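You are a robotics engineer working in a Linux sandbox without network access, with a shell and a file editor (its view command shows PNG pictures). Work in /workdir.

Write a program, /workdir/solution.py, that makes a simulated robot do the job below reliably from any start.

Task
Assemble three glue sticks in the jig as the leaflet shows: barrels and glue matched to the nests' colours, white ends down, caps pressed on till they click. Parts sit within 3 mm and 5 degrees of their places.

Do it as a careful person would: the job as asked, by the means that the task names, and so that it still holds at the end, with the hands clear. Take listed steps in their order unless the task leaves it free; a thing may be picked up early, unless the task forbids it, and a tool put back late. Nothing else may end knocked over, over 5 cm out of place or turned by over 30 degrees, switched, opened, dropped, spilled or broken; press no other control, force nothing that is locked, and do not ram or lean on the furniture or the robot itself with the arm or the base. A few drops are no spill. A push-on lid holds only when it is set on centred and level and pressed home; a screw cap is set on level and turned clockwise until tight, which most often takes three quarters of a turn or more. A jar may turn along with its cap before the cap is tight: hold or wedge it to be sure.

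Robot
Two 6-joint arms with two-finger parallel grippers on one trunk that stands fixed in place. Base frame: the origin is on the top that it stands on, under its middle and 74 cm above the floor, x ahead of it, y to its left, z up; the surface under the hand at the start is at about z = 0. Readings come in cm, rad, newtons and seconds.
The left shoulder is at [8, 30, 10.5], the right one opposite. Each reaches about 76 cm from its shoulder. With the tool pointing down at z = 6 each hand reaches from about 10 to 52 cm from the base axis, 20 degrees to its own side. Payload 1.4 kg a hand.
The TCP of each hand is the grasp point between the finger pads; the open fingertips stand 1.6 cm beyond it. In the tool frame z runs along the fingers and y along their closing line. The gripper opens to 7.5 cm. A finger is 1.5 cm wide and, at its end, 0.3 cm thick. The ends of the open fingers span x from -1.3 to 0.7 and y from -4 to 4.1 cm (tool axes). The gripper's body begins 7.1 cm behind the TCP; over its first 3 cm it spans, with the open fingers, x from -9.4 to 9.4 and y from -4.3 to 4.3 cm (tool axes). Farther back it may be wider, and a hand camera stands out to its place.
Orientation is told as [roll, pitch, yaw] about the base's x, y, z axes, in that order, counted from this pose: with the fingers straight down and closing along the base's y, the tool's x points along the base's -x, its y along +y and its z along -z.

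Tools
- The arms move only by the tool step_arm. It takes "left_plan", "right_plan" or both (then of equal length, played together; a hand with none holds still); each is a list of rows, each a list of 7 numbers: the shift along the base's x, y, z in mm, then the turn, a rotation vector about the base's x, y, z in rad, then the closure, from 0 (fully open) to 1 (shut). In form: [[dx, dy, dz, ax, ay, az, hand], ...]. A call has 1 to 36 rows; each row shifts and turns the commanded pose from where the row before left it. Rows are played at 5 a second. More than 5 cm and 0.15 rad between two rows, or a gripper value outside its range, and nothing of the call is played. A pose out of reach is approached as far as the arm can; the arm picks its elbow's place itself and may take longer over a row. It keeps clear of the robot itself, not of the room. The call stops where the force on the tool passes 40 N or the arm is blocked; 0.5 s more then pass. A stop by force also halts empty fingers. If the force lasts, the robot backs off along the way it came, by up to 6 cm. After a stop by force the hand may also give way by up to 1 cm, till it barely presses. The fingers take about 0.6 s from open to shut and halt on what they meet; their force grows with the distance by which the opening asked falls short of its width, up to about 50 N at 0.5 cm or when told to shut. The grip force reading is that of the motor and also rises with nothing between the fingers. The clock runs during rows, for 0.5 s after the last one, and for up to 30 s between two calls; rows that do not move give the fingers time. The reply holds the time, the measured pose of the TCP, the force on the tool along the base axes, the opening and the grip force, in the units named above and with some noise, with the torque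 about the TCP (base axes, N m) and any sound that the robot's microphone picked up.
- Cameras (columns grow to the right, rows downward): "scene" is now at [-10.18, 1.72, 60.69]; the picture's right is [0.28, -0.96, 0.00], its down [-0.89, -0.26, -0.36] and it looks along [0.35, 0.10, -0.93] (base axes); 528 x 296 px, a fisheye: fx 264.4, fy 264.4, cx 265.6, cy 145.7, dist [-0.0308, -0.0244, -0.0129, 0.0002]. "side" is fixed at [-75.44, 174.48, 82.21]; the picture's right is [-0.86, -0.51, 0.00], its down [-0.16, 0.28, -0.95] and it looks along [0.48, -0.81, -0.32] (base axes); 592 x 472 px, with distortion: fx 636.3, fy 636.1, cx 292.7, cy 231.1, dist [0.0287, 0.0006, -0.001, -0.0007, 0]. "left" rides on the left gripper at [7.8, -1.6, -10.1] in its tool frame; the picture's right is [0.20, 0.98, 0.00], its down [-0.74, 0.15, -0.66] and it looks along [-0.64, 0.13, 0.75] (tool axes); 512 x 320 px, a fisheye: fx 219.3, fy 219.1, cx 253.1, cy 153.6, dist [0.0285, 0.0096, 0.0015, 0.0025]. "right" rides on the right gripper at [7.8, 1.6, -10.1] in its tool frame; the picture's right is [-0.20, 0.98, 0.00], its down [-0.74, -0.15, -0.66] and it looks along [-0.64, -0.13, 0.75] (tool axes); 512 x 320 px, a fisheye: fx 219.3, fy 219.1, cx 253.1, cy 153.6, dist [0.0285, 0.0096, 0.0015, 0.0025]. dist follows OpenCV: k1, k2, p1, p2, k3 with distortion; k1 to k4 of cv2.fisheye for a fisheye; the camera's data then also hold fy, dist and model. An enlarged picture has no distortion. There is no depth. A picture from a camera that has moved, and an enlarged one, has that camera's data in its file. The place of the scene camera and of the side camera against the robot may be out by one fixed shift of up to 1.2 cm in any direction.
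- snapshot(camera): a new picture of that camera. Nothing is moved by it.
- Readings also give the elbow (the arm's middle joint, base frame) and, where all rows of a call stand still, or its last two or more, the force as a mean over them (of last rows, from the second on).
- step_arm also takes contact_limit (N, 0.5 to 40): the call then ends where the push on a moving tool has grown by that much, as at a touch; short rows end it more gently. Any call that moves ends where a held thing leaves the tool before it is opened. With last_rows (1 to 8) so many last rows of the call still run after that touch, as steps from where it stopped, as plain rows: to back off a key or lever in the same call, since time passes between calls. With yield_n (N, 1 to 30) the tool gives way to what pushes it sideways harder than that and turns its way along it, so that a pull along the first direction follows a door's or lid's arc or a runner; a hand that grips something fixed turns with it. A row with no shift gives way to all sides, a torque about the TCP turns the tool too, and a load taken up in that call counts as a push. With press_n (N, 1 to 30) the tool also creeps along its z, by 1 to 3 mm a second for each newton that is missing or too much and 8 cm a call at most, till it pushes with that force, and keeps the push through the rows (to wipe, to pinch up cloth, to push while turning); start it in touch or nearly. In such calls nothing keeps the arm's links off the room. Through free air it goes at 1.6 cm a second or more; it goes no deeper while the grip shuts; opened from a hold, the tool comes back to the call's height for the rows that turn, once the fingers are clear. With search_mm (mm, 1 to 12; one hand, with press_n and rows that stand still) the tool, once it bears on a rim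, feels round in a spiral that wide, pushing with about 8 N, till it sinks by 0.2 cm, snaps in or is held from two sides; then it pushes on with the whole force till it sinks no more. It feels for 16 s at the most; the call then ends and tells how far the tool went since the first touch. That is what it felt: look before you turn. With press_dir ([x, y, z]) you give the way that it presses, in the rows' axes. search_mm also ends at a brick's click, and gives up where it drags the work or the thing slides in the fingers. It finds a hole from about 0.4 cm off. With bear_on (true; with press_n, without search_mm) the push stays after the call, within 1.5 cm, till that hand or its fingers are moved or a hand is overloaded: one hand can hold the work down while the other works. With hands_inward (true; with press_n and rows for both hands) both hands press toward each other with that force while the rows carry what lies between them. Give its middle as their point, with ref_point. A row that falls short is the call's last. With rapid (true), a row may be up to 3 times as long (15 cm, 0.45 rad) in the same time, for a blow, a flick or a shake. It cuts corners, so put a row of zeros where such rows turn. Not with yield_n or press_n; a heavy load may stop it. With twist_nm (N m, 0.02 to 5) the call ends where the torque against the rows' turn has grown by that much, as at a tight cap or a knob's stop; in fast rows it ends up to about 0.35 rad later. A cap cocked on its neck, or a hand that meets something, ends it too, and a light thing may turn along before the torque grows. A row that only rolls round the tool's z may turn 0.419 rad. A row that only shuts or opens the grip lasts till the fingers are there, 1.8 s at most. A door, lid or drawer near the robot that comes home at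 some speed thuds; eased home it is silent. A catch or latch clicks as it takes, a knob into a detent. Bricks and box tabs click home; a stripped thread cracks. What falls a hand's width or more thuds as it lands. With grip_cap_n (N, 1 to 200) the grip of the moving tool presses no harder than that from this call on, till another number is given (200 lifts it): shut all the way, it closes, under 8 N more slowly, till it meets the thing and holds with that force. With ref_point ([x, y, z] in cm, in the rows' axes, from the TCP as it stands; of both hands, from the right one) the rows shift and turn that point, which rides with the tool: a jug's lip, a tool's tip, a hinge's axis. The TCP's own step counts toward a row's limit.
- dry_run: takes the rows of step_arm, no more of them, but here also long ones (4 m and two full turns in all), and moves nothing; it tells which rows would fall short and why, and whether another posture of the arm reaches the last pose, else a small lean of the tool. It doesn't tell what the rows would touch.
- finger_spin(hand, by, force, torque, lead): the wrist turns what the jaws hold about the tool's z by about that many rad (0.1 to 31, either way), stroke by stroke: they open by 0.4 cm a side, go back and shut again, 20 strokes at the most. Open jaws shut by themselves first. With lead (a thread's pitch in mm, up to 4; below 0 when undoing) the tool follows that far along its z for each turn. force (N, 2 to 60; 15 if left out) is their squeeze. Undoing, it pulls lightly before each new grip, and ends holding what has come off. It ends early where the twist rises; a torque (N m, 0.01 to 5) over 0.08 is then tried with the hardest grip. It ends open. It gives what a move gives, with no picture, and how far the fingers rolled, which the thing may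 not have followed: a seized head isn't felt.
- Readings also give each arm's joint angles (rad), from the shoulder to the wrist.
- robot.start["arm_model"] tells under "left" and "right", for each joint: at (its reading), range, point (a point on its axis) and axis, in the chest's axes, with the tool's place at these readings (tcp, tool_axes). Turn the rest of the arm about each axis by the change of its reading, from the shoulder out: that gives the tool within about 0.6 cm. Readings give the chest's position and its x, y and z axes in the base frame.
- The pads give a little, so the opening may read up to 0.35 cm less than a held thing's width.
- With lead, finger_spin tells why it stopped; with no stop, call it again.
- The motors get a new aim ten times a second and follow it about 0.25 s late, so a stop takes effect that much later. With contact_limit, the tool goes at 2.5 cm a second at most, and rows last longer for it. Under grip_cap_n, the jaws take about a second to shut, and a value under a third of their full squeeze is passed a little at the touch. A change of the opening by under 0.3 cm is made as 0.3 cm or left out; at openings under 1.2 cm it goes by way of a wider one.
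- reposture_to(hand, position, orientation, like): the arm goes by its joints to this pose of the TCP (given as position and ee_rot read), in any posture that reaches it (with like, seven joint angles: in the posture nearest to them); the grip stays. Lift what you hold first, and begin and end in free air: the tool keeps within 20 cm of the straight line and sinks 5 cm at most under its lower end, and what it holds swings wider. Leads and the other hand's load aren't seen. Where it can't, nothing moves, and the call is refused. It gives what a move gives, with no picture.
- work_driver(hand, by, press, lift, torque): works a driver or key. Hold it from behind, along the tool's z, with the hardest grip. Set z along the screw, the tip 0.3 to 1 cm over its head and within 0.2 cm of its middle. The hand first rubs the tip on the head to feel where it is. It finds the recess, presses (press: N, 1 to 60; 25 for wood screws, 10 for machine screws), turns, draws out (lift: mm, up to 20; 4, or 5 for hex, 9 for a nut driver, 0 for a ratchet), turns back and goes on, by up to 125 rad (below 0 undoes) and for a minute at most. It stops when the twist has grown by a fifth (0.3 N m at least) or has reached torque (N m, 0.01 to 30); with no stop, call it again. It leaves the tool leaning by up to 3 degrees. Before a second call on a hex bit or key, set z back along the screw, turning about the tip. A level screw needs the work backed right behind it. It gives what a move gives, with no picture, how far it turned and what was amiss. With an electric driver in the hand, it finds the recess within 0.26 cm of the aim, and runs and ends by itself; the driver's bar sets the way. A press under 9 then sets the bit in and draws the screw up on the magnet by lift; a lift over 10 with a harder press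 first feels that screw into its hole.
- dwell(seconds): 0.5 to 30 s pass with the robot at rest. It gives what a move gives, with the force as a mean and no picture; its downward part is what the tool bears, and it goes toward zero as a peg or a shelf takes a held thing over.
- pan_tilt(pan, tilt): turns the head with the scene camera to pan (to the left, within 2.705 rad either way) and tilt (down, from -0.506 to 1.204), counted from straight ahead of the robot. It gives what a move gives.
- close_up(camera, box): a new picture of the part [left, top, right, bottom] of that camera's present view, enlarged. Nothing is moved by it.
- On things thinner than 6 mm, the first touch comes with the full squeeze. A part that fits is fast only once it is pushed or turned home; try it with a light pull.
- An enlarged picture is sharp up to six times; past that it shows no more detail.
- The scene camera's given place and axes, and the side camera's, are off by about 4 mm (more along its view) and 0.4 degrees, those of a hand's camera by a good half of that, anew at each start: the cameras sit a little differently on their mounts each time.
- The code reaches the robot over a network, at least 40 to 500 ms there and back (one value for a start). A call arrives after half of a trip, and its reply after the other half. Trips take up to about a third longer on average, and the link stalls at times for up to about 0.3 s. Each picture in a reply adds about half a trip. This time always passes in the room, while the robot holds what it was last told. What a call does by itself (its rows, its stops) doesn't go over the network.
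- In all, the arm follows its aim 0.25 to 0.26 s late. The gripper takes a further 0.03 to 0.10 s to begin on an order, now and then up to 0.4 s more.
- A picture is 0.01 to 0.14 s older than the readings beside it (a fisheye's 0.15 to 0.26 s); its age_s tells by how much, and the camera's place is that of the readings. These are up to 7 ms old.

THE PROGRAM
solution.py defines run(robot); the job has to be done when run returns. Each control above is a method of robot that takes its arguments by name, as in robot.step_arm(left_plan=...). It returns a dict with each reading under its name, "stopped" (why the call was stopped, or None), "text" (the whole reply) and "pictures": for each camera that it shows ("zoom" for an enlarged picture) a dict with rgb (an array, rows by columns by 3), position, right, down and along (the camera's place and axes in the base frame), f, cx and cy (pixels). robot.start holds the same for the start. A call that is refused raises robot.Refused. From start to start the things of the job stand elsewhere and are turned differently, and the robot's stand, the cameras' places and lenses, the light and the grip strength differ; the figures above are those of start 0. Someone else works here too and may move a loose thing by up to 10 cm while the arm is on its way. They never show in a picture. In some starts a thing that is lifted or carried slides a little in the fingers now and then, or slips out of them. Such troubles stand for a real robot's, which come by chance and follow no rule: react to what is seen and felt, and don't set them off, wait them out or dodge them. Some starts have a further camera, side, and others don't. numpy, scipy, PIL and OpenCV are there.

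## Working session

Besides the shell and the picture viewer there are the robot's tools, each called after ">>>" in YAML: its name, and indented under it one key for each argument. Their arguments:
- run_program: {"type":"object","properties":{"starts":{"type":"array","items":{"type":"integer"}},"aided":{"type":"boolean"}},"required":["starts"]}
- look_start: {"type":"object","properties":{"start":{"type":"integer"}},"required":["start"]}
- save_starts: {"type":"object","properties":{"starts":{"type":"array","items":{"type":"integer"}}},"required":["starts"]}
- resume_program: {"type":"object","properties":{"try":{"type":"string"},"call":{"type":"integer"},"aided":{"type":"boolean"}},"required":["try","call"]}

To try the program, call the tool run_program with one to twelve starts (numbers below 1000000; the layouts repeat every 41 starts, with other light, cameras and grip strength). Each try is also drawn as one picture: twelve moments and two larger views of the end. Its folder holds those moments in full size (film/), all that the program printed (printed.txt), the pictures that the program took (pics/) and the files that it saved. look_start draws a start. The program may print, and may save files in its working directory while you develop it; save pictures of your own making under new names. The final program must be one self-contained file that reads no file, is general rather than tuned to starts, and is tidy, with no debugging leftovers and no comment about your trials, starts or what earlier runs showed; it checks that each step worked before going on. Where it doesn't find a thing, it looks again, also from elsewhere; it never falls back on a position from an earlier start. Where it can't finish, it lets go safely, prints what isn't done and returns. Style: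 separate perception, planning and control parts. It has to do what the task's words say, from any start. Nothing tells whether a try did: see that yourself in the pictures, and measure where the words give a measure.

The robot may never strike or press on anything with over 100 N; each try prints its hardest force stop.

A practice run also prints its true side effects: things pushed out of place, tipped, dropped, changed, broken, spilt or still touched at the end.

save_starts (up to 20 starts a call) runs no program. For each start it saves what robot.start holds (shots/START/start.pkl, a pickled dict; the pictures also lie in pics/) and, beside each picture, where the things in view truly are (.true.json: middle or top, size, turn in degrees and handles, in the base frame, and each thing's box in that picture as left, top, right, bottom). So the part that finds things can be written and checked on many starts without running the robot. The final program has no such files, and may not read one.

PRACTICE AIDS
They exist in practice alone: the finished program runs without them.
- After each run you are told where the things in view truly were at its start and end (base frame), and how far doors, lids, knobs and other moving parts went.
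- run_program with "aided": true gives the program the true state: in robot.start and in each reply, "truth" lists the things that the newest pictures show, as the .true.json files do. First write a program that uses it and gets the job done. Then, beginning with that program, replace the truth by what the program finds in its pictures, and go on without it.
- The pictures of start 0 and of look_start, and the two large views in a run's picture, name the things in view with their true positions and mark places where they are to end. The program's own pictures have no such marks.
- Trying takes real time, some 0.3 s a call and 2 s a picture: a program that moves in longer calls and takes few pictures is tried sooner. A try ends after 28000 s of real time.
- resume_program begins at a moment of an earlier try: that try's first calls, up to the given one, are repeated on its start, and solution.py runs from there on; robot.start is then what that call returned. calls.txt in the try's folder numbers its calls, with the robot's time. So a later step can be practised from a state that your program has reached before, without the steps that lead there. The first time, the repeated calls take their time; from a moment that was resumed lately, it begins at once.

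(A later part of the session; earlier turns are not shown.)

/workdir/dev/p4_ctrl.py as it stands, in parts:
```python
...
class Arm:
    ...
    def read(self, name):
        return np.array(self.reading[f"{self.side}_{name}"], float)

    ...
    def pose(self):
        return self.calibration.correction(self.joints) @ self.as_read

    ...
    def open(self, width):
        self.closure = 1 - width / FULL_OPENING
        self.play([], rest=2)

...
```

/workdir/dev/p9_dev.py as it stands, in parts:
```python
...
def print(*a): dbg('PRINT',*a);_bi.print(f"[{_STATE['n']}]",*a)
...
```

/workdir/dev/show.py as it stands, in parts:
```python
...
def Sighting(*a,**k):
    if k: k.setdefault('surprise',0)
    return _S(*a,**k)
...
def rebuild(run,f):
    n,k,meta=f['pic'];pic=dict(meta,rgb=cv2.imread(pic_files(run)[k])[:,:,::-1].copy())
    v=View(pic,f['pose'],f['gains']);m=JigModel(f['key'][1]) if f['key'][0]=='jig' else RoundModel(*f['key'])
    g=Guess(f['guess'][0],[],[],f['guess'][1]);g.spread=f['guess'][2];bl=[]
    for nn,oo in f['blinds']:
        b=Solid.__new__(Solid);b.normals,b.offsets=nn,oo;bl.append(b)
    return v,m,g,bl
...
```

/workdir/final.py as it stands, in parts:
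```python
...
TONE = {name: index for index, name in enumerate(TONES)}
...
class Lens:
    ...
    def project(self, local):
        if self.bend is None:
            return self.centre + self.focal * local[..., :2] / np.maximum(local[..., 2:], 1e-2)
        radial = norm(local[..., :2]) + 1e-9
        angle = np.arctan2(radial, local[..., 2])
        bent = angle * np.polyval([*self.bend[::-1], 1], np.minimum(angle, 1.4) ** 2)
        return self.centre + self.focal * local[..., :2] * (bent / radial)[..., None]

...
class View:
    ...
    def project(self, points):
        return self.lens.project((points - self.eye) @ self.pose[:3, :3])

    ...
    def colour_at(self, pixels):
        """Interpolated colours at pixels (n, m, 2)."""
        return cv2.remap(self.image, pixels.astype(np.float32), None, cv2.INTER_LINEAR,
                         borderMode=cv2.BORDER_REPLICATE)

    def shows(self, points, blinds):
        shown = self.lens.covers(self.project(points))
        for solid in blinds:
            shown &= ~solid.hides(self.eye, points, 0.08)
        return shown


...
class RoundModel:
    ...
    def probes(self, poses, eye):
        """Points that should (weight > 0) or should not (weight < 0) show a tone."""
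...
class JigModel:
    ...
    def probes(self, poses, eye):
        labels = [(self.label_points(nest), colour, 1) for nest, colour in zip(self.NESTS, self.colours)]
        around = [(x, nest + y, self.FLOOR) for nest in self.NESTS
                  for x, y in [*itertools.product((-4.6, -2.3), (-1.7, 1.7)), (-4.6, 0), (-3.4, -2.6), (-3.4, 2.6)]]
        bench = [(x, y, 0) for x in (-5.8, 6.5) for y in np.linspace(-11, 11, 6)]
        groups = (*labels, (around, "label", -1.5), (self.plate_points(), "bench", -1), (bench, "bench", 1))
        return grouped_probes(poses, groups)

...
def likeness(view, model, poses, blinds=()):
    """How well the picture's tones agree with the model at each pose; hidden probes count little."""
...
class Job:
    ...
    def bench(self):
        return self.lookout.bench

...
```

```bash
cd /workdir; sed -n '/choose_transfer purple core/,/record core purple/p' runs/014_start2/out.txt | cut -c1-210 | grep -v settle | head -40; grep -E "press|rock|lower|record|seen_in_seat" runs/014_start2/out.txt | cut -c1-190
```

```text
[ 233   362] choose_transfer purple core [ 23.33 -34.26   4.67] right cost 0.2 stage None
[ 236   369]   ok sight core purple like 0.99 sup 0.85 n 148 d [-0.33 -0.57 -0.17] 1.4deg centre [ 23.1  -34.79   4.5 ] tilt 1.3 true [23.6, -35.3, 4.8] 0
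[ 238   370]   ok sight core purple like 0.99 sup 0.91 n 158 d [ 0.02 -0.02  0.06] 0.1deg centre [ 23.12 -34.8    4.56] tilt 1.3 true [23.6, -35.3, 4.8] 0
[ 243   380]    >> step_arm stopped in row 4 (right hand): the held thing left the tool; the commanded pose is now the measured one
[ 243   380] take raised the purple core has slipped out of the fingers
[ 243   380] PRINT Setback: the purple core has slipped out of the fingers
[ 249   386]   ok find core purple like 1.00 sup 0.91 n 149 d [ 0.27 -0.25 -0.04] 0.3deg centre [ 23.51 -34.2    4.66] tilt 0.3 true [23.7, -35.2, 4.8] 0
[ 249   386] survey leaflet [36.57  2.52 -0.41] spots 25 yellow core [ 21.5 -28.5   4.7]; cap [ 48.4 -27.1   1.7]; cap [ 45.5 -32.4   1.7]; cap [ 42.6 -37.6   1.7]; purple core [ 23.5 -34.2   4.7]
[ 249   386] choose_transfer purple core [ 23.51 -34.2    4.66] right cost 0.2 stage None
[ 252   394]   ok sight core purple like 0.84 sup 0.88 n 132 d [-0.35 -0.57 -0.1 ] 1.5deg centre [ 23.26 -34.73   4.56] tilt 1.2 true [23.7, -35.2, 4.8] 0
[ 254   395]   ok sight core purple like 0.86 sup 0.86 n 133 d [ 0.   -0.01  0.  ] 0.1deg centre [ 23.26 -34.73   4.56] tilt 1.3 true [23.7, -35.2, 4.8] 0
[ 261   405]   ok measure_grip core purple like 0.95 sup 0.93 n 137 d [0.14 0.08 0.08] 0.7deg centre [ 23.39 -34.64   9.25] tilt 0.9 true [23.7, -35.2, 9.5] 1
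[ 261   405] take right purple core cost 0.2 w 2.3 gamma 30 in_tool [3.51 0.16 6.3 ]
[ 263   409]   ok measure_grip core purple like 0.87 sup 0.78 n 113 d [ 0.1  -0.21 -0.05] 0.8deg centre [27.96 -4.27 18.54] tilt 0.6 true [28.1, -5.4, 18.6] 1
[ 263   409]   ok find_mouth barrel purple like 0.71 sup 0.78 n 146 d [-0.01 -0.    0.07] 0.2deg centre [27.7  -3.94  6.47] tilt 0.2 true [28.0, -5.0, 6.4] 0
[ 272   417]   ok measure_grip core purple like 0.85 sup 0.79 n 109 d [-0.02  0.01 -0.02] 0.1deg centre [27.67 -4.01 17.67] tilt 0.1 true [27.7, -5.0, 17.7] 1
[ 272   417]   ok find_mouth barrel purple like 0.71 sup 0.80 n 142 d [ 0.08 -0.09  0.01] 0.2deg centre [27.8  -4.06  6.48] tilt 0.2 true [28.0, -5.0, 6.4] 0
[ 280   424]   ok measure_grip core purple like 0.85 sup 0.76 n 105 d [-0.01  0.04 -0.02] 0.3deg centre [27.86 -3.99 16.53] tilt 0.6 true [27.9, -5.1, 16.6] 1
[ 280   424]   ok find_mouth barrel purple like 0.71 sup 0.72 n 121 d [-0.07  0.1  -0.  ] 0.2deg centre [27.74 -3.98  6.47] tilt 0.2 true [28.0, -5.0, 6.4] 0
[ 282   426]   ok measure_grip core purple like 0.83 sup 0.81 n 116 d [ 0.01 -0.07 -0.01] 0.0deg centre [27.77 -4.03 16.57] tilt 0.5 true [27.9, -5.1, 16.7] 1
[ 282   426]   ok find_mouth barrel purple like 0.71 sup 0.72 n 121 d [-0.06  0.02 -0.03] 0.2deg centre [27.71 -3.99  6.44] tilt 0.2 true [28.0, -5.0, 6.4] 0
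[ 285   430] line_up off [-0.02  0.    0.53] tilt 0.5 shift [ 0.02 -0.08  0.04] in_tool [ 3.67 -0.05  6.33]
[ 292   437] lower short -0.05 off [-0.06 -0.07 -0.05] F [-0.3 -0.5  0.8]
[ 295   440]   ok seen_in_seat core purple like 0.54 sup 0.96 n 50 d [-0.01 -0.01 -0.06] 0.1deg centre [27.71 -4.02  7.79] tilt 0.1 true [27.9, -5.1, 7.8] 0
[ 298   444]   ok seen_in_seat core purple like 0.47 sup 0.88 n 45 d [-0.01 -0.09 -0.02] 0.5deg centre [27.65 -4.03  7.78] tilt 0.5 true [27.9, -5.1, 7.8] 0
[ 298   444] record core purple seen [-0.   -0.02 -0.06] felt True
[  43   100] lower short 0.85 off [-0.03 -0.04  0.85] F [-0.6  1.7 -1.5]
[  79   151] lower short 1.13 off [ 0.13 -0.14  1.13] F [ 0.   0.5 -0.1]
[  82   157] rock foot [ 27.73 -11.55   2.92]
[  83   158] lower short 0.11 off [0.08 0.03 0.11] F [-0.2 -0.4  1.2]
[  86   160]   ok seen_in_seat barrel blue like 0.83 sup 0.98 n 129 d [-0.16  0.06  0.03] 0.3deg centre [ 27.57 -11.52   6.39] tilt 0.3 true [28.0, -12.5, 6.4] 0
[  89   166]   ok seen_in_seat barrel blue like 0.89 sup 0.80 n 171 d [-0.05  0.07  0.04] 0.3deg centre [ 27.65 -11.37   6.44] tilt 0.3 true [28.0, -12.5, 6.4] 0
[  89   166] record barrel blue seen [-0.15  0.03  0.03] felt True
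[ 113   200] lower short -0.02 off [ 0.04 -0.06 -0.02] F [0.6 1.2 0.5]
[ 116   203]   ok seen_in_seat barrel purple like 0.80 sup 0.92 n 121 d [0.02 0.14 0.07] 0.3deg centre [27.6  -4.    6.26] tilt 0.3 true [28.0, -5.0, 6.4] 0
[ 119   208]   ok seen_in_seat barrel purple like 0.83 sup 0.80 n 172 d [-0.06  0.    0.07] 0.2deg centre [27.63 -3.93  6.47] tilt 0.2 true [28.0, -5.0, 6.4] 0
[ 119   208] record barrel purple seen [0.03 0.11 0.07] felt True
[ 138   249] lower short 0.82 off [-0.01  0.01  0.82] F [ 1.8 -0.5 -1.7]
[ 186   307] lower short 0.02 off [0.02 0.06 0.02] F [ 0.4 -0.2 -0.6]
[ 189   310]   ok seen_in_seat barrel yellow like 0.64 sup 0.93 n 121 d [-0.07  0.16  0.06] 0.4deg centre [27.65  3.64  6.19] tilt 0.4 true [28.0, 2.5, 6.4] 0
[ 192   314]   ok seen_in_seat barrel yellow like 0.85 sup 0.79 n 169 d [-0.08 -0.    0.13] 0.3deg centre [27.58  3.55  6.53] tilt 0.3 true [28.0, 2.5, 6.4] 0
[ 192   314] record barrel yellow seen [-0.06  0.12  0.06] felt True
[ 226   355] lower short -0.09 off [-0.03  0.13 -0.09] F [-0.7  2.2 -1.3]
[ 229   358]   ok seen_in_seat core blue like 0.50 sup 0.96 n 50 d [ 0.12  0.02 -0.05] 0.1deg centre [ 27.84 -11.36   7.85] tilt 0.1 true [28.0, -12.4, 7.8] 0
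[ 232   362]   ok seen_in_seat core blue like 0.48 sup 0.98 n 49 d [-0.    0.03 -0.07] 0.1deg centre [ 27.72 -11.4    7.73] tilt 0.1 true [28.0, -12.4, 7.8] 0
[ 232   362] record core blue seen [ 0.13  0.01 -0.05] felt True
[ 292   437] lower short -0.05 off [-0.06 -0.07 -0.05] F [-0.3 -0.5  0.8]
[ 295   440]   ok seen_in_seat core purple like 0.54 sup 0.96 n 50 d [-0.01 -0.01 -0.06] 0.1deg centre [27.71 -4.02  7.79] tilt 0.1 true [27.9, -5.1, 7.8] 0
[ 298   444]   ok seen_in_seat core purple like 0.47 sup 0.88 n 45 d [-0.01 -0.09 -0.02] 0.5deg centre [27.65 -4.03  7.78] tilt 0.5 true [27.9, -5.1, 7.8] 0
[ 298   444] record core purple seen [-0.   -0.02 -0.06] felt True
[ 330   484] lower short 0.11 off [-0.    0.    0.11] F [0.6 0.9 0.8]
[ 333   487]   ok seen_in_seat core yellow like 0.54 sup 0.89 n 48 d [ 0.04  0.13 -0.05] 0.1deg centre [27.75  3.62  7.99] tilt 0.1 true [28.0, 2.6, 7.8] 0
[ 336   491]   ok seen_in_seat core yellow like 0.44 sup 0.94 n 47 d [ 0.    0.01 -0.03] 0.0deg centre [27.68  3.58  7.77] tilt 0.0 true [28.0, 2.6, 7.8] 0
[ 336   491] record core yellow seen [ 0.05  0.13 -0.05] felt True
[ 366   527] lower short 0.04 off [-0.05  0.08  0.04] F [ 0.6 -0.9 -0.8]
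[ 377   538] press True foot [ 27.58 -11.32   9.93] Fmax 25.9 F [1.  0.4 1.3]
[ 380   541]   ok seen_in_seat cap None like 0.75 sup 0.77 n 75 d [ 0.1   0.06 -0.16] 0.9deg centre [ 27.7  -11.41  11.29] tilt 0.9 true [28.0, -12.5, 11.5] 0
[ 383   546]   ok seen_in_seat cap None like 0.77 sup 0.71 n 69 d [ 0.02 -0.01 -0.19] 0.4deg centre [ 27.74 -11.44  11.31] tilt 0.4 true [28.0, -12.5, 11.5] 0
[ 383   546] record cap blue seen [ 0.12  0.07 -0.16] felt True
[ 409   580] lower short 0.09 off [ 0.03 -0.02  0.09] F [2.1 1.3 1.1]
[ 414   585] press True foot [27.51 -3.83  9.98] Fmax 13.9 F [2.  0.7 2.5]
[ 417   587]   ok seen_in_seat cap None like 0.54 sup 0.65 n 64 d [-0.02  0.14 -0.09] 0.6deg centre [27.67 -3.94 11.37] tilt 0.6 true [28.0, -5.1, 11.5] 0
[ 420   592]   ok seen_in_seat cap None like 0.76 sup 0.85 n 72 d [ 0.01 -0.08 -0.14] 0.4deg centre [27.71 -4.01 11.36] tilt 0.4 true [28.0, -5.1, 11.5] 0
[ 420   592] record cap purple seen [-0.01  0.15 -0.09] felt True
[ 449   628] lower short 0.02 off [ 0.09 -0.01  0.02] F [-2.  -2.2 -0.9]
[ 456   636] press True foot [27.49  3.66  9.98] Fmax 18.6 F [-0.7 -1.2 -0.2]
[ 459   638]   ok seen_in_seat cap None like 0.49 sup 0.76 n 60 d [ 0.01  0.09 -0.14] 0.5deg centre [27.68  3.68 11.52] tilt 0.5 true [28.0, 2.5, 11.5] 0
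[ 462   643]   ok seen_in_seat cap None like 0.77 sup 0.77 n 75 d [ 0.04  0.01 -0.14] 0.4deg centre [27.73  3.58 11.36] tilt 0.4 true [28.0, 2.5, 11.5] 0
[ 462   643] record cap yellow seen [ 0.02  0.1  -0.14] felt True
```

```bash
cd /workdir; awk -F'[][ ]+' '$2>=335 && $2<=365' runs/014_start1/out.txt | cut -c1-330; python3 dev/show.py 014_start1 '335<n<365' 380 4
```

```text
[ 337   559]   ok seen_in_seat cap None like 0.75 sup 0.69 n 58 d [ 0.1  -0.04 -0.14] 0.6deg centre [ 28.26 -28.46  11.37] tilt 0.6 true [28.0, -27.5, 11.5] 0
[ 340   564]   ok seen_in_seat cap None like 0.73 sup 0.80 n 75 d [ 0.06 -0.01 -0.13] 0.4deg centre [ 28.54 -28.09  11.37] tilt 0.4 true [28.0, -27.5, 11.5] 0
[ 340   564] record cap blue seen [ 0.12 -0.04 -0.14] felt True
[ 341   564] survey leaflet [ 42.8  -14.57   0.08] spots 42 cap [ 44.9 -44.7   1.7]; cap [ 39.8 -55.6   1.7]
[ 341   564] choose_transfer cap [ 44.88 -44.71   1.73] right cost 0.7 stage None
[ 344   573]   NO sight cap None like 0.25 sup 0.48 n 47 d [-1.22 -1.06  0.04] 0.5deg centre [ 43.67 -45.77   1.77] tilt 0.3 true [44.3, -44.0, 1.9] 0
[ 344   573] take raised the cap is not where it was
[ 344   573] PRINT Setback: the cap is not where it was
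[ 348   580]   ok find cap None like 0.92 sup 0.79 n 79 d [-0.13 -0.18 -0.04] 0.3deg centre [ 44.91 -44.71   1.71] tilt 0.3 true [44.3, -44.0, 1.9] 0
[ 348   580]   ok find cap None like 0.96 sup 0.73 n 73 d [ 0.15  0.2  -0.07] 5.0deg centre [ 44.59 -44.42   1.97] tilt 90.1 true [44.3, -44.0, 1.9] 0
[ 348   580] survey leaflet [ 42.8  -14.57   0.08] spots 42 cap [ 39.8 -55.6   1.7]; cap [ 44.9 -44.7   1.7]
[ 348   580] choose_transfer cap [ 44.91 -44.71   1.71] right cost 0.8 stage None
[ 351   589]   NO sight cap None like 0.24 sup 0.54 n 53 d [-1.2  -1.06  0.04] 0.5deg centre [ 43.72 -45.75   1.75] tilt 0.4 true [44.3, -44.0, 1.9] 0
[ 351   589] take raised the cap is not where it was
[ 351   589] PRINT Setback: the cap is not where it was
[ 354   594]   ok find cap None like 0.92 sup 0.77 n 77 d [-0.13 -0.17 -0.04] 0.3deg centre [ 44.91 -44.71   1.71] tilt 0.3 true [44.3, -44.0, 1.9] 0
[ 354   594]   ok find cap None like 0.98 sup 0.71 n 71 d [ 0.15  0.19 -0.08] 4.6deg centre [ 44.6  -44.42   1.97] tilt 90.1 true [44.3, -44.0, 1.9] 0
[ 354   594] survey leaflet [ 42.8  -14.57   0.08] spots 42 cap [ 39.8 -55.6   1.7]; cap [ 44.9 -44.7   1.7]
[ 354   594] choose_transfer cap [ 44.91 -44.71   1.71] right cost 0.8 stage None
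[ 357   603]   NO sight cap None like 0.22 sup 0.52 n 51 d [-1.23 -1.01  0.08] 0.6deg centre [ 43.68 -45.71   1.79] tilt 0.4 true [44.3, -44.0, 1.9] 0
[ 357   603] take raised the cap is not where it was
[ 357   603] PRINT Setback: the cap is not where it was
[ 361   609]   ok find cap None like 0.92 sup 0.80 n 80 d [-0.12 -0.18 -0.04] 0.3deg centre [ 44.91 -44.71   1.71] tilt 0.3 true [44.3, -44.0, 1.9] 0
[ 361   609]   ok find cap None like 0.96 sup 0.70 n 70 d [ 0.14  0.19 -0.07] 4.8deg centre [ 44.59 -44.42   1.98] tilt 90.1 true [44.3, -44.0, 1.9] 0
[ 361   609] survey leaflet [ 42.8  -14.57   0.08] spots 42 cap [ 39.8 -55.6   1.7]; cap [ 44.9 -44.7   1.7]
[ 361   609] choose_transfer cap [ 44.91 -44.71   1.71] right cost 0.7 stage None
[ 364   618]   NO sight cap None like 0.27 sup 0.53 n 52 d [-1.26 -1.07  0.06] 0.4deg centre [ 43.66 -45.77   1.77] tilt 0.3 true [44.3, -44.0, 1.9] 0
[ 364   618] take raised the cap is not where it was
[ 364   618] PRINT Setback: the cap is not where it was
18
```

View /workdir/view/m.png

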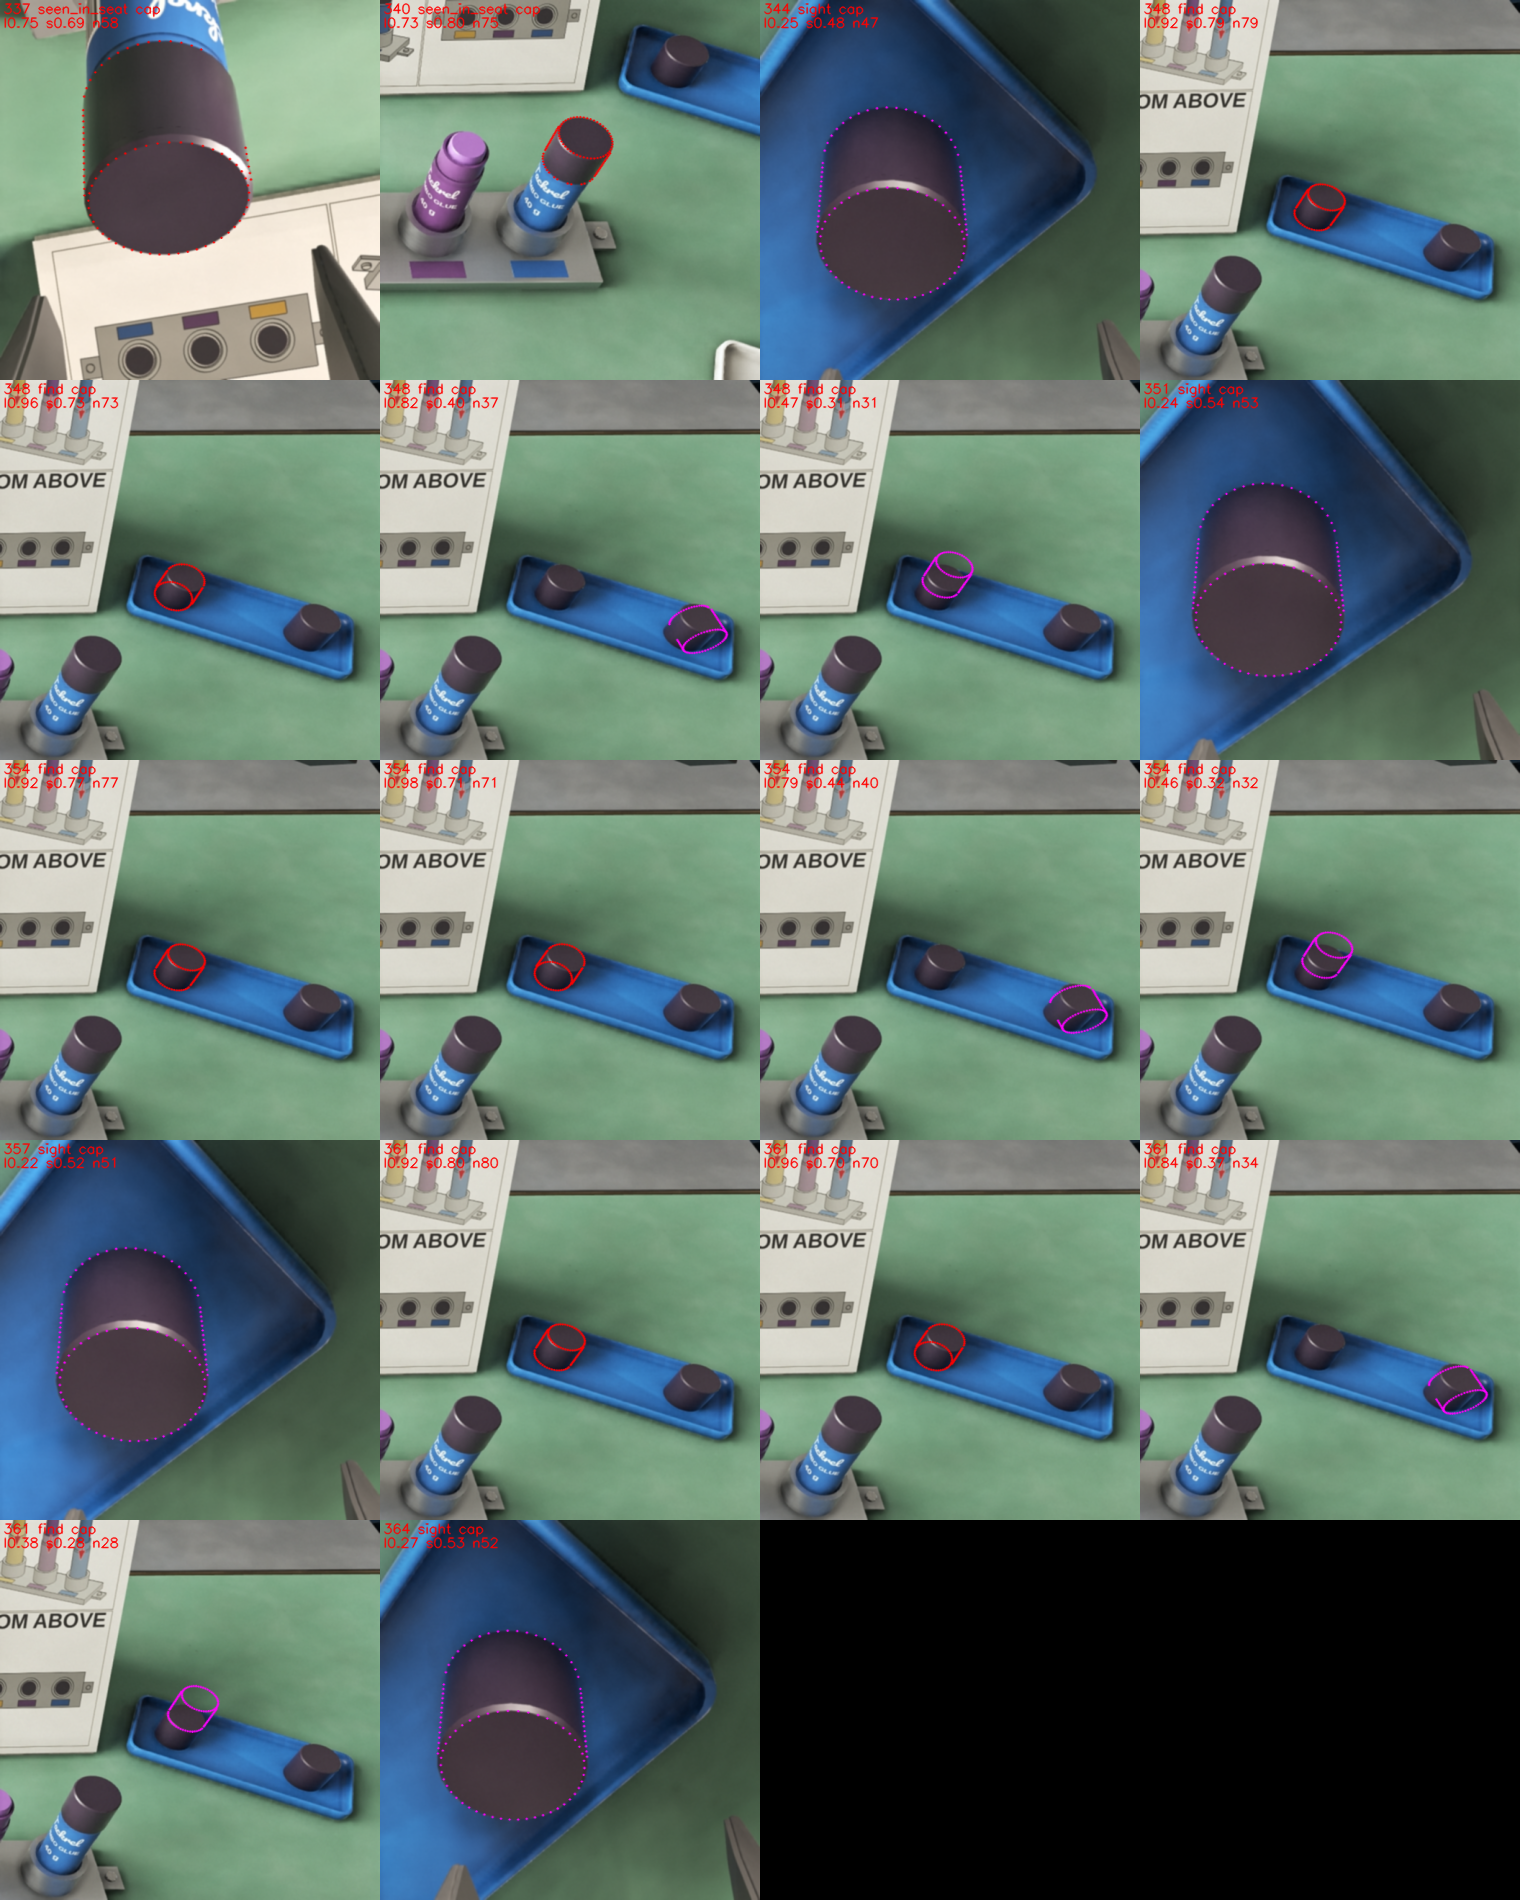

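```bash
cd /workdir; cat > dev/t_dark.py <<'EOF'
exec(open('/workdir/dev/show.py').read().split("if __name__")[0])
for g in sys.argv[1:]:
  for run in sorted(glob.glob('/workdir/runs/'+g+'*')):
    L=pickle.load(open(run+'/log.pkl','rb'));seen={}
    for f in L['fits']:
        if f['key'][0]!='cap': continue
        S=Sighting(**f['result'])
        if f['who']=='find' and (S.merit<1.1 or abs(S.pose[2,2])<0.9): continue
        seen[f['who']]=seen.get(f['who'],0)+1
        if seen[f['who']]%{'find':3,'sight':3,'measure_grip':7,'seen_in_seat':3}[f['who']]!=1: continue
        v,m,gg,bl=rebuild(run,f);pts,t,w=m.probes(S.pose,v.eye);ok=(w>0)&v.shows(pts,bl)
        c=v.colour_at(v.project(pts[ok])[None])[0]*f['gains']/255
        b=v.image*np.float32(f['gains'])/255;val=b.max(-1);bench=v.tones[TONE['bench']]>0.5
        q=lambda x:np.quantile(x,[0.15,0.5,0.85])
        print(run[-7:],f['who'][:5],'lvl %.2f(%.2f) p90 %.2f'%(np.median(val[bench]) if bench.any() else 0,bench.mean(),np.quantile(val,0.9)),'G',q(c[:,1]),'R/G',q(c[:,0]/c[:,1]),'B/G',q(c[:,2]/c[:,1]),'like %.2f'%likeness(v,m,S.pose,bl))
EOF
python3 dev/t_dark.py 012 013 014
```

```text
Traceback (most recent call last):
  File "/workdir/dev/t_dark.py", line 4, in <module>
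    L=pickle.load(open(run+'/log.pkl','rb'));seen={}
                  ~~~~^^^^^^^^^^^^^^^^^^^^^
FileNotFoundError: [Errno 2] No such file or directory: '/workdir/runs/012_start0/log.pkl'
```

```bash
cd /workdir; python3 dev/t_dark.py 013 014; cat dev/ds.py | head -30; cat dev/t_survey.py
```

```text
_start0 find lvl 0.61(0.74) p90 0.69 G [0.12 0.17 0.21] R/G [0.69 1.02 1.16] B/G [1.23 1.49 1.74] like 0.83
_start0 find lvl 0.61(0.74) p90 0.69 G [0.1  0.17 0.21] R/G [0.58 1.04 1.16] B/G [1.24 1.52 1.85] like 0.83
_start0 sight lvl 0.67(0.41) p90 0.69 G [0.1  0.15 0.25] R/G [0.51 0.82 1.11] B/G [1.17 1.66 2.  ] like 0.76
_start0 measu lvl 0.70(0.33) p90 0.83 G [0.13 0.22 0.31] R/G [0.9  1.01 1.06] B/G [1.06 1.11 1.32] like 0.84
exec(open('/workdir/dev/devlib.py').read());exec(load_parts('p1_base','p2_see','p2b_survey','p3_plan'))
np.set_printoptions(precision=2,suppress=True,linewidth=200)
DS=[0,1,2,3,4,5,12,19,29,33,34,39]
def ds(i): return pickle.load(open(f'/workdir/runs/012_start{i}/scene.pkl','rb'))
def true_parts(T):
    out=[]
    for t in T:
        n=t['name'].split();kind=n[-1]
        if kind not in SHAPES: continue
        c=np.array(t['centre']);L=SHAPES[kind].length
        ax=UP if t['tilt']<20 else EX
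        out.append(Part(kind,None if kind=='cap' else n[0],axial_pose(c-L/2*ax,ax)))
    return out
def prep(i):
    f=f'/tmp/prep{i}.pkl'
    if os.path.exists(f): return pickle.load(open(f,'rb'))
    D=ds(i);v=View(D['pics'][0],camera_pose(D['pics'][0]),np.ones(3))
    rough,_=find_fixture(v,JigModel(),grid((16, 44, 0.9), (-40, 40, 0.9), (-0.4, 0.45, 0.1)),[])
    v=View(D['pics'][1],camera_pose(D['pics'][1]),np.ones(3))
    S=locate(v,JigModel(),Guess(rough, 0.7 * np.eye(3), [0.004 * EX, 0.004 * EY, 0.04 * UP]),[])
    jig = level_poses(np.array([*origin(S.pose)[:2], np.arctan2(S.pose[1, 0], S.pose[0, 0])]))
    r=dict(jig=jig,err=make_pose(origin(jig)-origin(S.pose)),gains=white_gains(v,S.pose),colours=read_labels(v,S.pose),S=vars(S))
    pickle.dump(r,open(f,'wb'));return r
exec(open('/workdir/dev/ds.py').read())
exec(load_parts('p4_ctrl'))
class R: pass
def robot_blinds(D):
    r=R();r.start=dict(D['start'],pictures=D['cams']);out=[Bench.POLE_FOOT]
    for s in('left','right'):
        a=Arm(r,s);a.reading=D['read'][s];out+=a.solids()
    return out
class Cam:
    def __init__(s,V,raw): s.V=V;s.raw=raw;s.n=0
    def whole(s): return s.V[0]
    def close_up(s,pose,pts,m):
        s.n+=1;p=np.array(pts[0]);z=[v for v in s.V[1:] if v.lens.covers(v.project(p),90)]
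        if z: return min(z,key=lambda v:norm(v.project(p)-264))
        # upsample the raw picture into a pinhole view
        v=s.V[0];f=1100.;loc=carry(inverse(v.pose),[p])[0];c=264-f*loc[:2]/loc[2];g=np.stack(np.meshgrid(np.arange(528),np.arange(528)),-1)
        px=v.lens.project(np.concatenate([(g-c)/f,np.ones((528,528,1))],-1));im=cv2.remap(np.asarray(s.raw['rgb']),px.astype('f4'),None,cv2.INTER_CUBIC)
        return View(dict(rgb=im,f=f,cx=c[0],cy=c[1]),v.pose,s.gains)
_loc=locate;LOG=[]
def locate(v,m,g,b=()):
    S=_loc(v,m,g,b);LOG.append((m,S));return S
for i in map(int,sys.argv[1:]):
    D=ds(i);P=prep(i);parts=true_parts(D['truth']);yj=[p for p in parts if str(p)=='blue barrel'][0].centre[1]-29
    off=origin(P['jig'])-[28,yj,0];bench=Bench(P['jig'],P['colours']);LOG.clear()
    V=[View(p,P['err']@camera_pose(p),P['gains']) for p in D['pics']];bl=robot_blinds(D);cam=Cam(V,D['pics'][0]);cam.gains=P['gains']
    lf,sc=find_fixture(V[0],LeafletModel(),grid((26, 58, 1.2), (-46, 46, 1.5), (-0.6, 0.65, 0.075)),bl+bench.nest_solids);bench.leaflet=lf
    t=time.time();sv=Survey(cam,bench,bl);sv.update();row=[]
    for p in bench.loose:
        d=min(norm(q.centre+off-p.centre) for q in parts if str(p)==str(q));S=[S for m,S in LOG if S.pose is p.pose][0]
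        nearby = make_pose(grid((-0.3, 0.4, 0.3), (-0.3, 0.4, 0.3), (0, 1))) @ p.pose
        row.append(f'{str(p)[0]}{p.kind[:2]}{"U" if p.upright else "L"} d{d:.1f} m{S.merit:.2f} r{likeness(V[0],p.model,nearby,sv.blinds(p)).max():.2f}')
    wrong=[]
    for m,S in LOG:
        c=origin(S.pose)+m.shape.length/2*axis_of(S.pose);up=abs(axis_of(S.pose)[2])>.9
        if S.sure and not any(q.shape is m.shape and norm(q.centre+off-c)<1.2 and q.upright==up for q in parts): wrong.append(f'{m.shape.length}{"U" if up else "L"}:{S.merit:.2f}')
    print(i,f'leaflet {sc:.2f} {time.time()-t:.0f}s zooms {cam.n} fits {len(LOG)} missing',bench.missing(),'wrong',*wrong);print('    ',' | '.join(row),flush=True)Traceback (most recent call last):
  File "/workdir/dev/t_dark.py", line 10, in <module>
    if seen[f['who']]%{'find':3,'sight':3,'measure_grip':7,'seen_in_seat':3}[f['who']]!=1: continue
                      ~~~~~~~~~~~~~~~~~~~~~~~~~~~~~~~~~~~~~~~~~~~~~~~~~~~~~~^^^^^^^^^^
KeyError: 'is_home'
```

```bash
cd /workdir; sed -i "s/'seen_in_seat':3}/'seen_in_seat':3,'is_home':3}/; s/'find':3,/'find':9,/" dev/t_dark.py; python3 dev/t_dark.py 013 014
```

```text
_start0 find lvl 0.61(0.74) p90 0.69 G [0.12 0.17 0.21] R/G [0.69 1.02 1.16] B/G [1.23 1.49 1.74] like 0.83
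_start0 sight lvl 0.67(0.41) p90 0.69 G [0.1  0.15 0.25] R/G [0.51 0.82 1.11] B/G [1.17 1.66 2.  ] like 0.76
_start0 measu lvl 0.70(0.33) p90 0.83 G [0.13 0.22 0.31] R/G [0.9  1.01 1.06] B/G [1.06 1.11 1.32] like 0.84
_start0 is_ho lvl 0.65(0.62) p90 0.75 G [0.2  0.24 0.26] R/G [0.92 1.1  1.14] B/G [0.99 1.16 1.2 ] like 0.80
_start0 sight lvl 0.73(0.16) p90 0.87 G [0.11 0.17 0.29] R/G [0.65 0.87 1.1 ] B/G [1.15 1.59 1.8 ] like 0.89
_start0 measu lvl 0.74(0.22) p90 0.91 G [0.14 0.17 0.28] R/G [0.92 0.97 1.07] B/G [0.99 1.04 1.13] like 1.00
start17 find lvl 0.58(0.72) p90 0.64 G [0.07 0.13 0.18] R/G [0.61 0.87 1.13] B/G [1.24 1.67 1.86] like 0.82
start17 find lvl 0.58(0.72) p90 0.64 G [0.11 0.15 0.19] R/G [0.54 0.97 1.15] B/G [1.26 1.56 1.8 ] like 0.77
start17 sight lvl 0.62(0.40) p90 0.66 G [0.1  0.17 0.21] R/G [0.65 0.86 1.14] B/G [1.22 1.7  1.8 ] like 0.70
start17 measu lvl 0.62(0.39) p90 0.72 G [0.18 0.21 0.28] R/G [0.91 1.04 1.14] B/G [1.02 1.17 1.33] like 0.86
start17 is_ho lvl 0.60(0.71) p90 0.64 G [0.18 0.22 0.23] R/G [0.86 1.02 1.12] B/G [1.02 1.14 1.2 ] like 0.75
start17 sight lvl 0.60(0.11) p90 0.67 G [0.09 0.15 0.2 ] R/G [0.69 0.86 1.14] B/G [1.19 1.67 1.82] like 0.74
start17 measu lvl 0.68(0.24) p90 0.83 G [0.12 0.15 0.26] R/G [0.91 0.98 1.04] B/G [0.97 1.05 1.16] like 0.99
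start17 measu lvl 0.63(0.24) p90 0.76 G [0.1  0.13 0.21] R/G [0.89 0.95 1.06] B/G [0.97 1.03 1.13] like 0.99
_start1 find lvl 0.63(0.72) p90 0.68 G [0.11 0.15 0.21] R/G [0.77 1.13 1.17] B/G [1.2  1.39 1.68] like 0.92
_start1 sight lvl 0.53(0.22) p90 0.66 G [0.17 0.22 0.27] R/G [0.86 1.07 1.16] B/G [1.17 1.49 1.64] like 0.61
_start1 measu lvl 0.59(0.32) p90 0.76 G [0.26 0.3  0.32] R/G [1.04 1.15 1.23] B/G [1.18 1.23 1.31] like 0.30
_start1 seen_ lvl 0.73(0.35) p90 0.92 G [0.2  0.24 0.3 ] R/G [0.81 1.09 1.16] B/G [0.88 1.15 1.2 ] like 0.75
_start1 sight lvl 0.33(0.35) p90 0.65 G [0.15 0.2  0.23] R/G [0.88 1.1  1.17] B/G [1.18 1.48 1.62] like 0.24
_start1 sight lvl 0.33(0.33) p90 0.70 G [0.14 0.2  0.23] R/G [0.93 1.11 1.17] B/G [1.18 1.46 1.61] like 0.25
_start1 find lvl 0.61(0.54) p90 0.83 G [0.11 0.15 0.21] R/G [0.77 1.12 1.18] B/G [1.19 1.41 1.7 ] like 0.92
_start1 sight lvl 0.33(0.33) p90 0.70 G [0.15 0.2  0.23] R/G [0.91 1.11 1.17] B/G [1.18 1.46 1.62] like 0.25
_start1 sight lvl 0.33(0.39) p90 0.64 G [0.14 0.18 0.23] R/G [0.9  1.11 1.16] B/G [1.16 1.46 1.62] like 0.32
_start1 sight lvl 0.58(0.33) p90 0.81 G [0.2  0.23 0.25] R/G [0.83 1.05 1.15] B/G [1.15 1.5  1.66] like 0.83
_start1 measu lvl 0.74(0.28) p90 0.87 G [0.15 0.18 0.29] R/G [1.02 1.05 1.15] B/G [1.02 1.09 1.18] like 0.95
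_start1 seen_ lvl 0.67(0.50) p90 0.84 G [0.19 0.23 0.4 ] R/G [1.05 1.15 1.18] B/G [1.07 1.15 1.22] like 0.69
_start2 find lvl 0.58(0.81) p90 0.62 G [0.06 0.09 0.17] R/G [0.61 0.97 1.15] B/G [1.18 1.7  1.84] like 0.92
_start2 sight lvl 0.54(0.26) p90 0.57 G [0.08 0.11 0.21] R/G [0.52 0.81 1.1 ] B/G [1.1  1.65 1.84] like 0.73
_start2 measu lvl 0.62(0.23) p90 0.65 G [0.11 0.19 0.21] R/G [0.9  1.05 1.11] B/G [1.06 1.14 1.26] like 0.88
_start2 seen_ lvl 0.65(0.12) p90 0.90 G [0.2  0.26 0.35] R/G [0.94 1.04 1.13] B/G [0.95 1.02 1.15] like 0.75
_start2 sight lvl 0.51(0.18) p90 0.60 G [0.1  0.13 0.23] R/G [0.64 0.88 1.11] B/G [1.11 1.57 1.83] like 0.70
_start2 measu lvl 0.58(0.08) p90 0.78 G [0.13 0.21 0.36] R/G [0.97 1.03 1.06] B/G [0.95 0.99 1.17] like 0.66
_start2 seen_ lvl 0.62(0.26) p90 0.81 G [0.16 0.23 0.25] R/G [0.93 1.1  1.16] B/G [1.06 1.17 1.2 ] like 0.76
```

```bash
cd /workdir/dev; ls; wc -l p*.py; cat build.sh; cat p1_base.py
```

```text
build.sh
calls.py
devlib.py
ds.py
e1.py
e2.py
e3.py
e4.py
e5.py
exp_base.py
jigfit.py
kin0.py
mont.py
p1_base.py
p2_see.py
p2b_survey.py
p3_plan.py
p4_ctrl.py
p5_task.py
p9_dev.py
show.py
sub.py
t_acc.py
t_bar.py
t_dark.py
t_jig.py
t_lag.py
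t_mouth.py
t_plan.py
t_press.py
t_prof.py
t_round.py
t_shape.py
t_survey.py
t_zoom.py
vis0.py
  142 p1_base.py
  385 p2_see.py
  264 p2b_survey.py
  363 p3_plan.py
  187 p4_ctrl.py
  410 p5_task.py
   74 p9_dev.py
 1825 total
#!/bin/bash
cd /workdir/dev
cat p1_base.py p2_see.py p2b_survey.py p3_plan.py p4_ctrl.py p5_task.py > ../final.py
if [ "$1" = final ]; then cp ../final.py ../solution.py; else cat ../final.py p9_dev.py > ../solution.py; fi
python3 -m py_compile ../solution.py && wc -l ../solution.py
"""Assembles three glue sticks in their jig: barrels, then glue cores, then caps.

The head camera surveys the bench. Each arm calibrates its joint readings on the jig with its hand
camera, and that camera then guides every grasp and every insertion. Lengths are in cm, angles in
rad, and poses are 4 x 4 matrices in the base frame.
"""
import contextlib
import itertools
from dataclasses import dataclass

import cv2
import numpy as np
from scipy.ndimage import gaussian_filter1d
from scipy.optimize import least_squares
from scipy.sparse.csgraph import dijkstra
from scipy.spatial import ConvexHull
from scipy.spatial.transform import Rotation

# ======================================================================================
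# Geometry
# ======================================================================================

EX, EY, UP = np.eye(3)


def norm(v):
    return np.linalg.norm(v, axis=-1)


def unit(v):
    return v / (norm(v)[..., None] + 1e-12)


def turn(vector):
    """Rotation matrices of rotation vectors."""
    vector = np.asarray(vector, float)
    return Rotation.from_rotvec(vector.reshape(-1, 3)).as_matrix().reshape(vector.shape + (3,))


def turn_vector(matrix):
    """Rotation vectors of rotation matrices."""
    return Rotation.from_matrix(matrix.reshape(-1, 3, 3)).as_rotvec().reshape(matrix.shape[:-1])


def nearest_rotation(matrix):
    u, _, vt = np.linalg.svd(np.array(matrix, float))
    return u @ vt


def make_pose(position=(0, 0, 0), rotation=np.eye(3)):
    position = np.asarray(position, float)
    pose = np.zeros(np.broadcast_shapes(position.shape[:-1], rotation.shape[:-2]) + (4, 4))
    pose[..., :3, :3], pose[..., :3, 3], pose[..., 3, 3] = rotation, position, 1
    return pose


def origin(pose):
    return pose[..., :3, 3]


def axis_of(pose):
    return pose[..., :3, 2]


def inverse(pose):
    return np.linalg.inv(pose)


def carry(pose, points):
    """Points (k, 3) of a pose's own frame, in the outer frame."""
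    return np.asarray(points, float) @ np.swapaxes(pose[..., :3, :3], -1, -2) + origin(pose)[..., None, :]


def raised(pose, height):
    return make_pose(np.multiply.outer(height, UP)) @ pose


def swing(start, end):
    """The smallest rotation that takes one direction to another."""
    normal = np.cross(start, end)
    normal = np.where(norm(normal)[..., None] > 1e-9, normal, EY)
    angle = np.arccos(np.clip(np.sum(unit(start) * unit(end), -1), -1, 1))
    return turn(unit(normal) * angle[..., None])


def angle_between(a, b):
    return np.arccos(np.clip(np.sum(unit(a) * unit(b), -1), -1, 1))


def heading(yaw):
    return np.stack([np.cos(yaw), np.sin(yaw), np.zeros_like(yaw)], -1)


def axial_pose(foot, axis):
    """A pose with z along the axis, y level and x as far down as it can be."""
    yaw, lean = np.arctan2(axis[..., 1], axis[..., 0]), angle_between(axis, UP)
    return make_pose(foot, turn(np.multiply.outer(yaw, UP)) @ turn(np.multiply.outer(lean, EY)))


def twist_between(start, end):
    """Shift of the origin and rotation vector that take one pose to another."""
    rotation = end[..., :3, :3] @ np.swapaxes(start[..., :3, :3], -1, -2)
    return np.concatenate([origin(end) - origin(start), turn_vector(rotation)], -1)


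def motion(twist, pivot):
    """The rigid motion that turns about a pivot and then shifts."""
    rotation = turn(twist[..., 3:])
    return make_pose(pivot + twist[..., :3] - rotation @ pivot, rotation)


class Solid:
    """A convex body: an obstacle to the arms and to the view."""

    def __init__(self, corners):
        corners = np.asarray(corners, float)
        planes = np.unique(ConvexHull(corners).equations.round(5), axis=0)
        self.normals, self.offsets = planes[:, :3], planes[:, 3]
        self.low, self.high = corners.min(0), corners.max(0)

    @classmethod
    def box(cls, pose, xs, ys, zs):
        return cls(carry(pose, list(itertools.product(xs, ys, zs))))

    @classmethod
    def rod(cls, start, end, radius):
        ring = radius * heading(np.arange(12) * np.pi / 6) @ swing(UP, end - start).T
        return cls(np.vstack([start + ring, end + ring]))

    def distance(self, points):
        return (points @ self.normals.T + self.offsets).max(-1)

    def hides(self, eye, points, margin=0.0):
        """Whether the line of sight to each point passes through the body."""
        start = self.normals @ eye + self.offsets - margin
        rate = (points - eye) @ self.normals.T
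        crossing = -start / np.where(np.abs(rate) < 1e-9, 1e-9, rate)
        enter = np.where(rate < 0, crossing, 0).max(-1)
        leave = np.where(rate >= 0, crossing, 1).min(-1)
        return np.maximum(enter, 0) < np.minimum(leave, 1)
```

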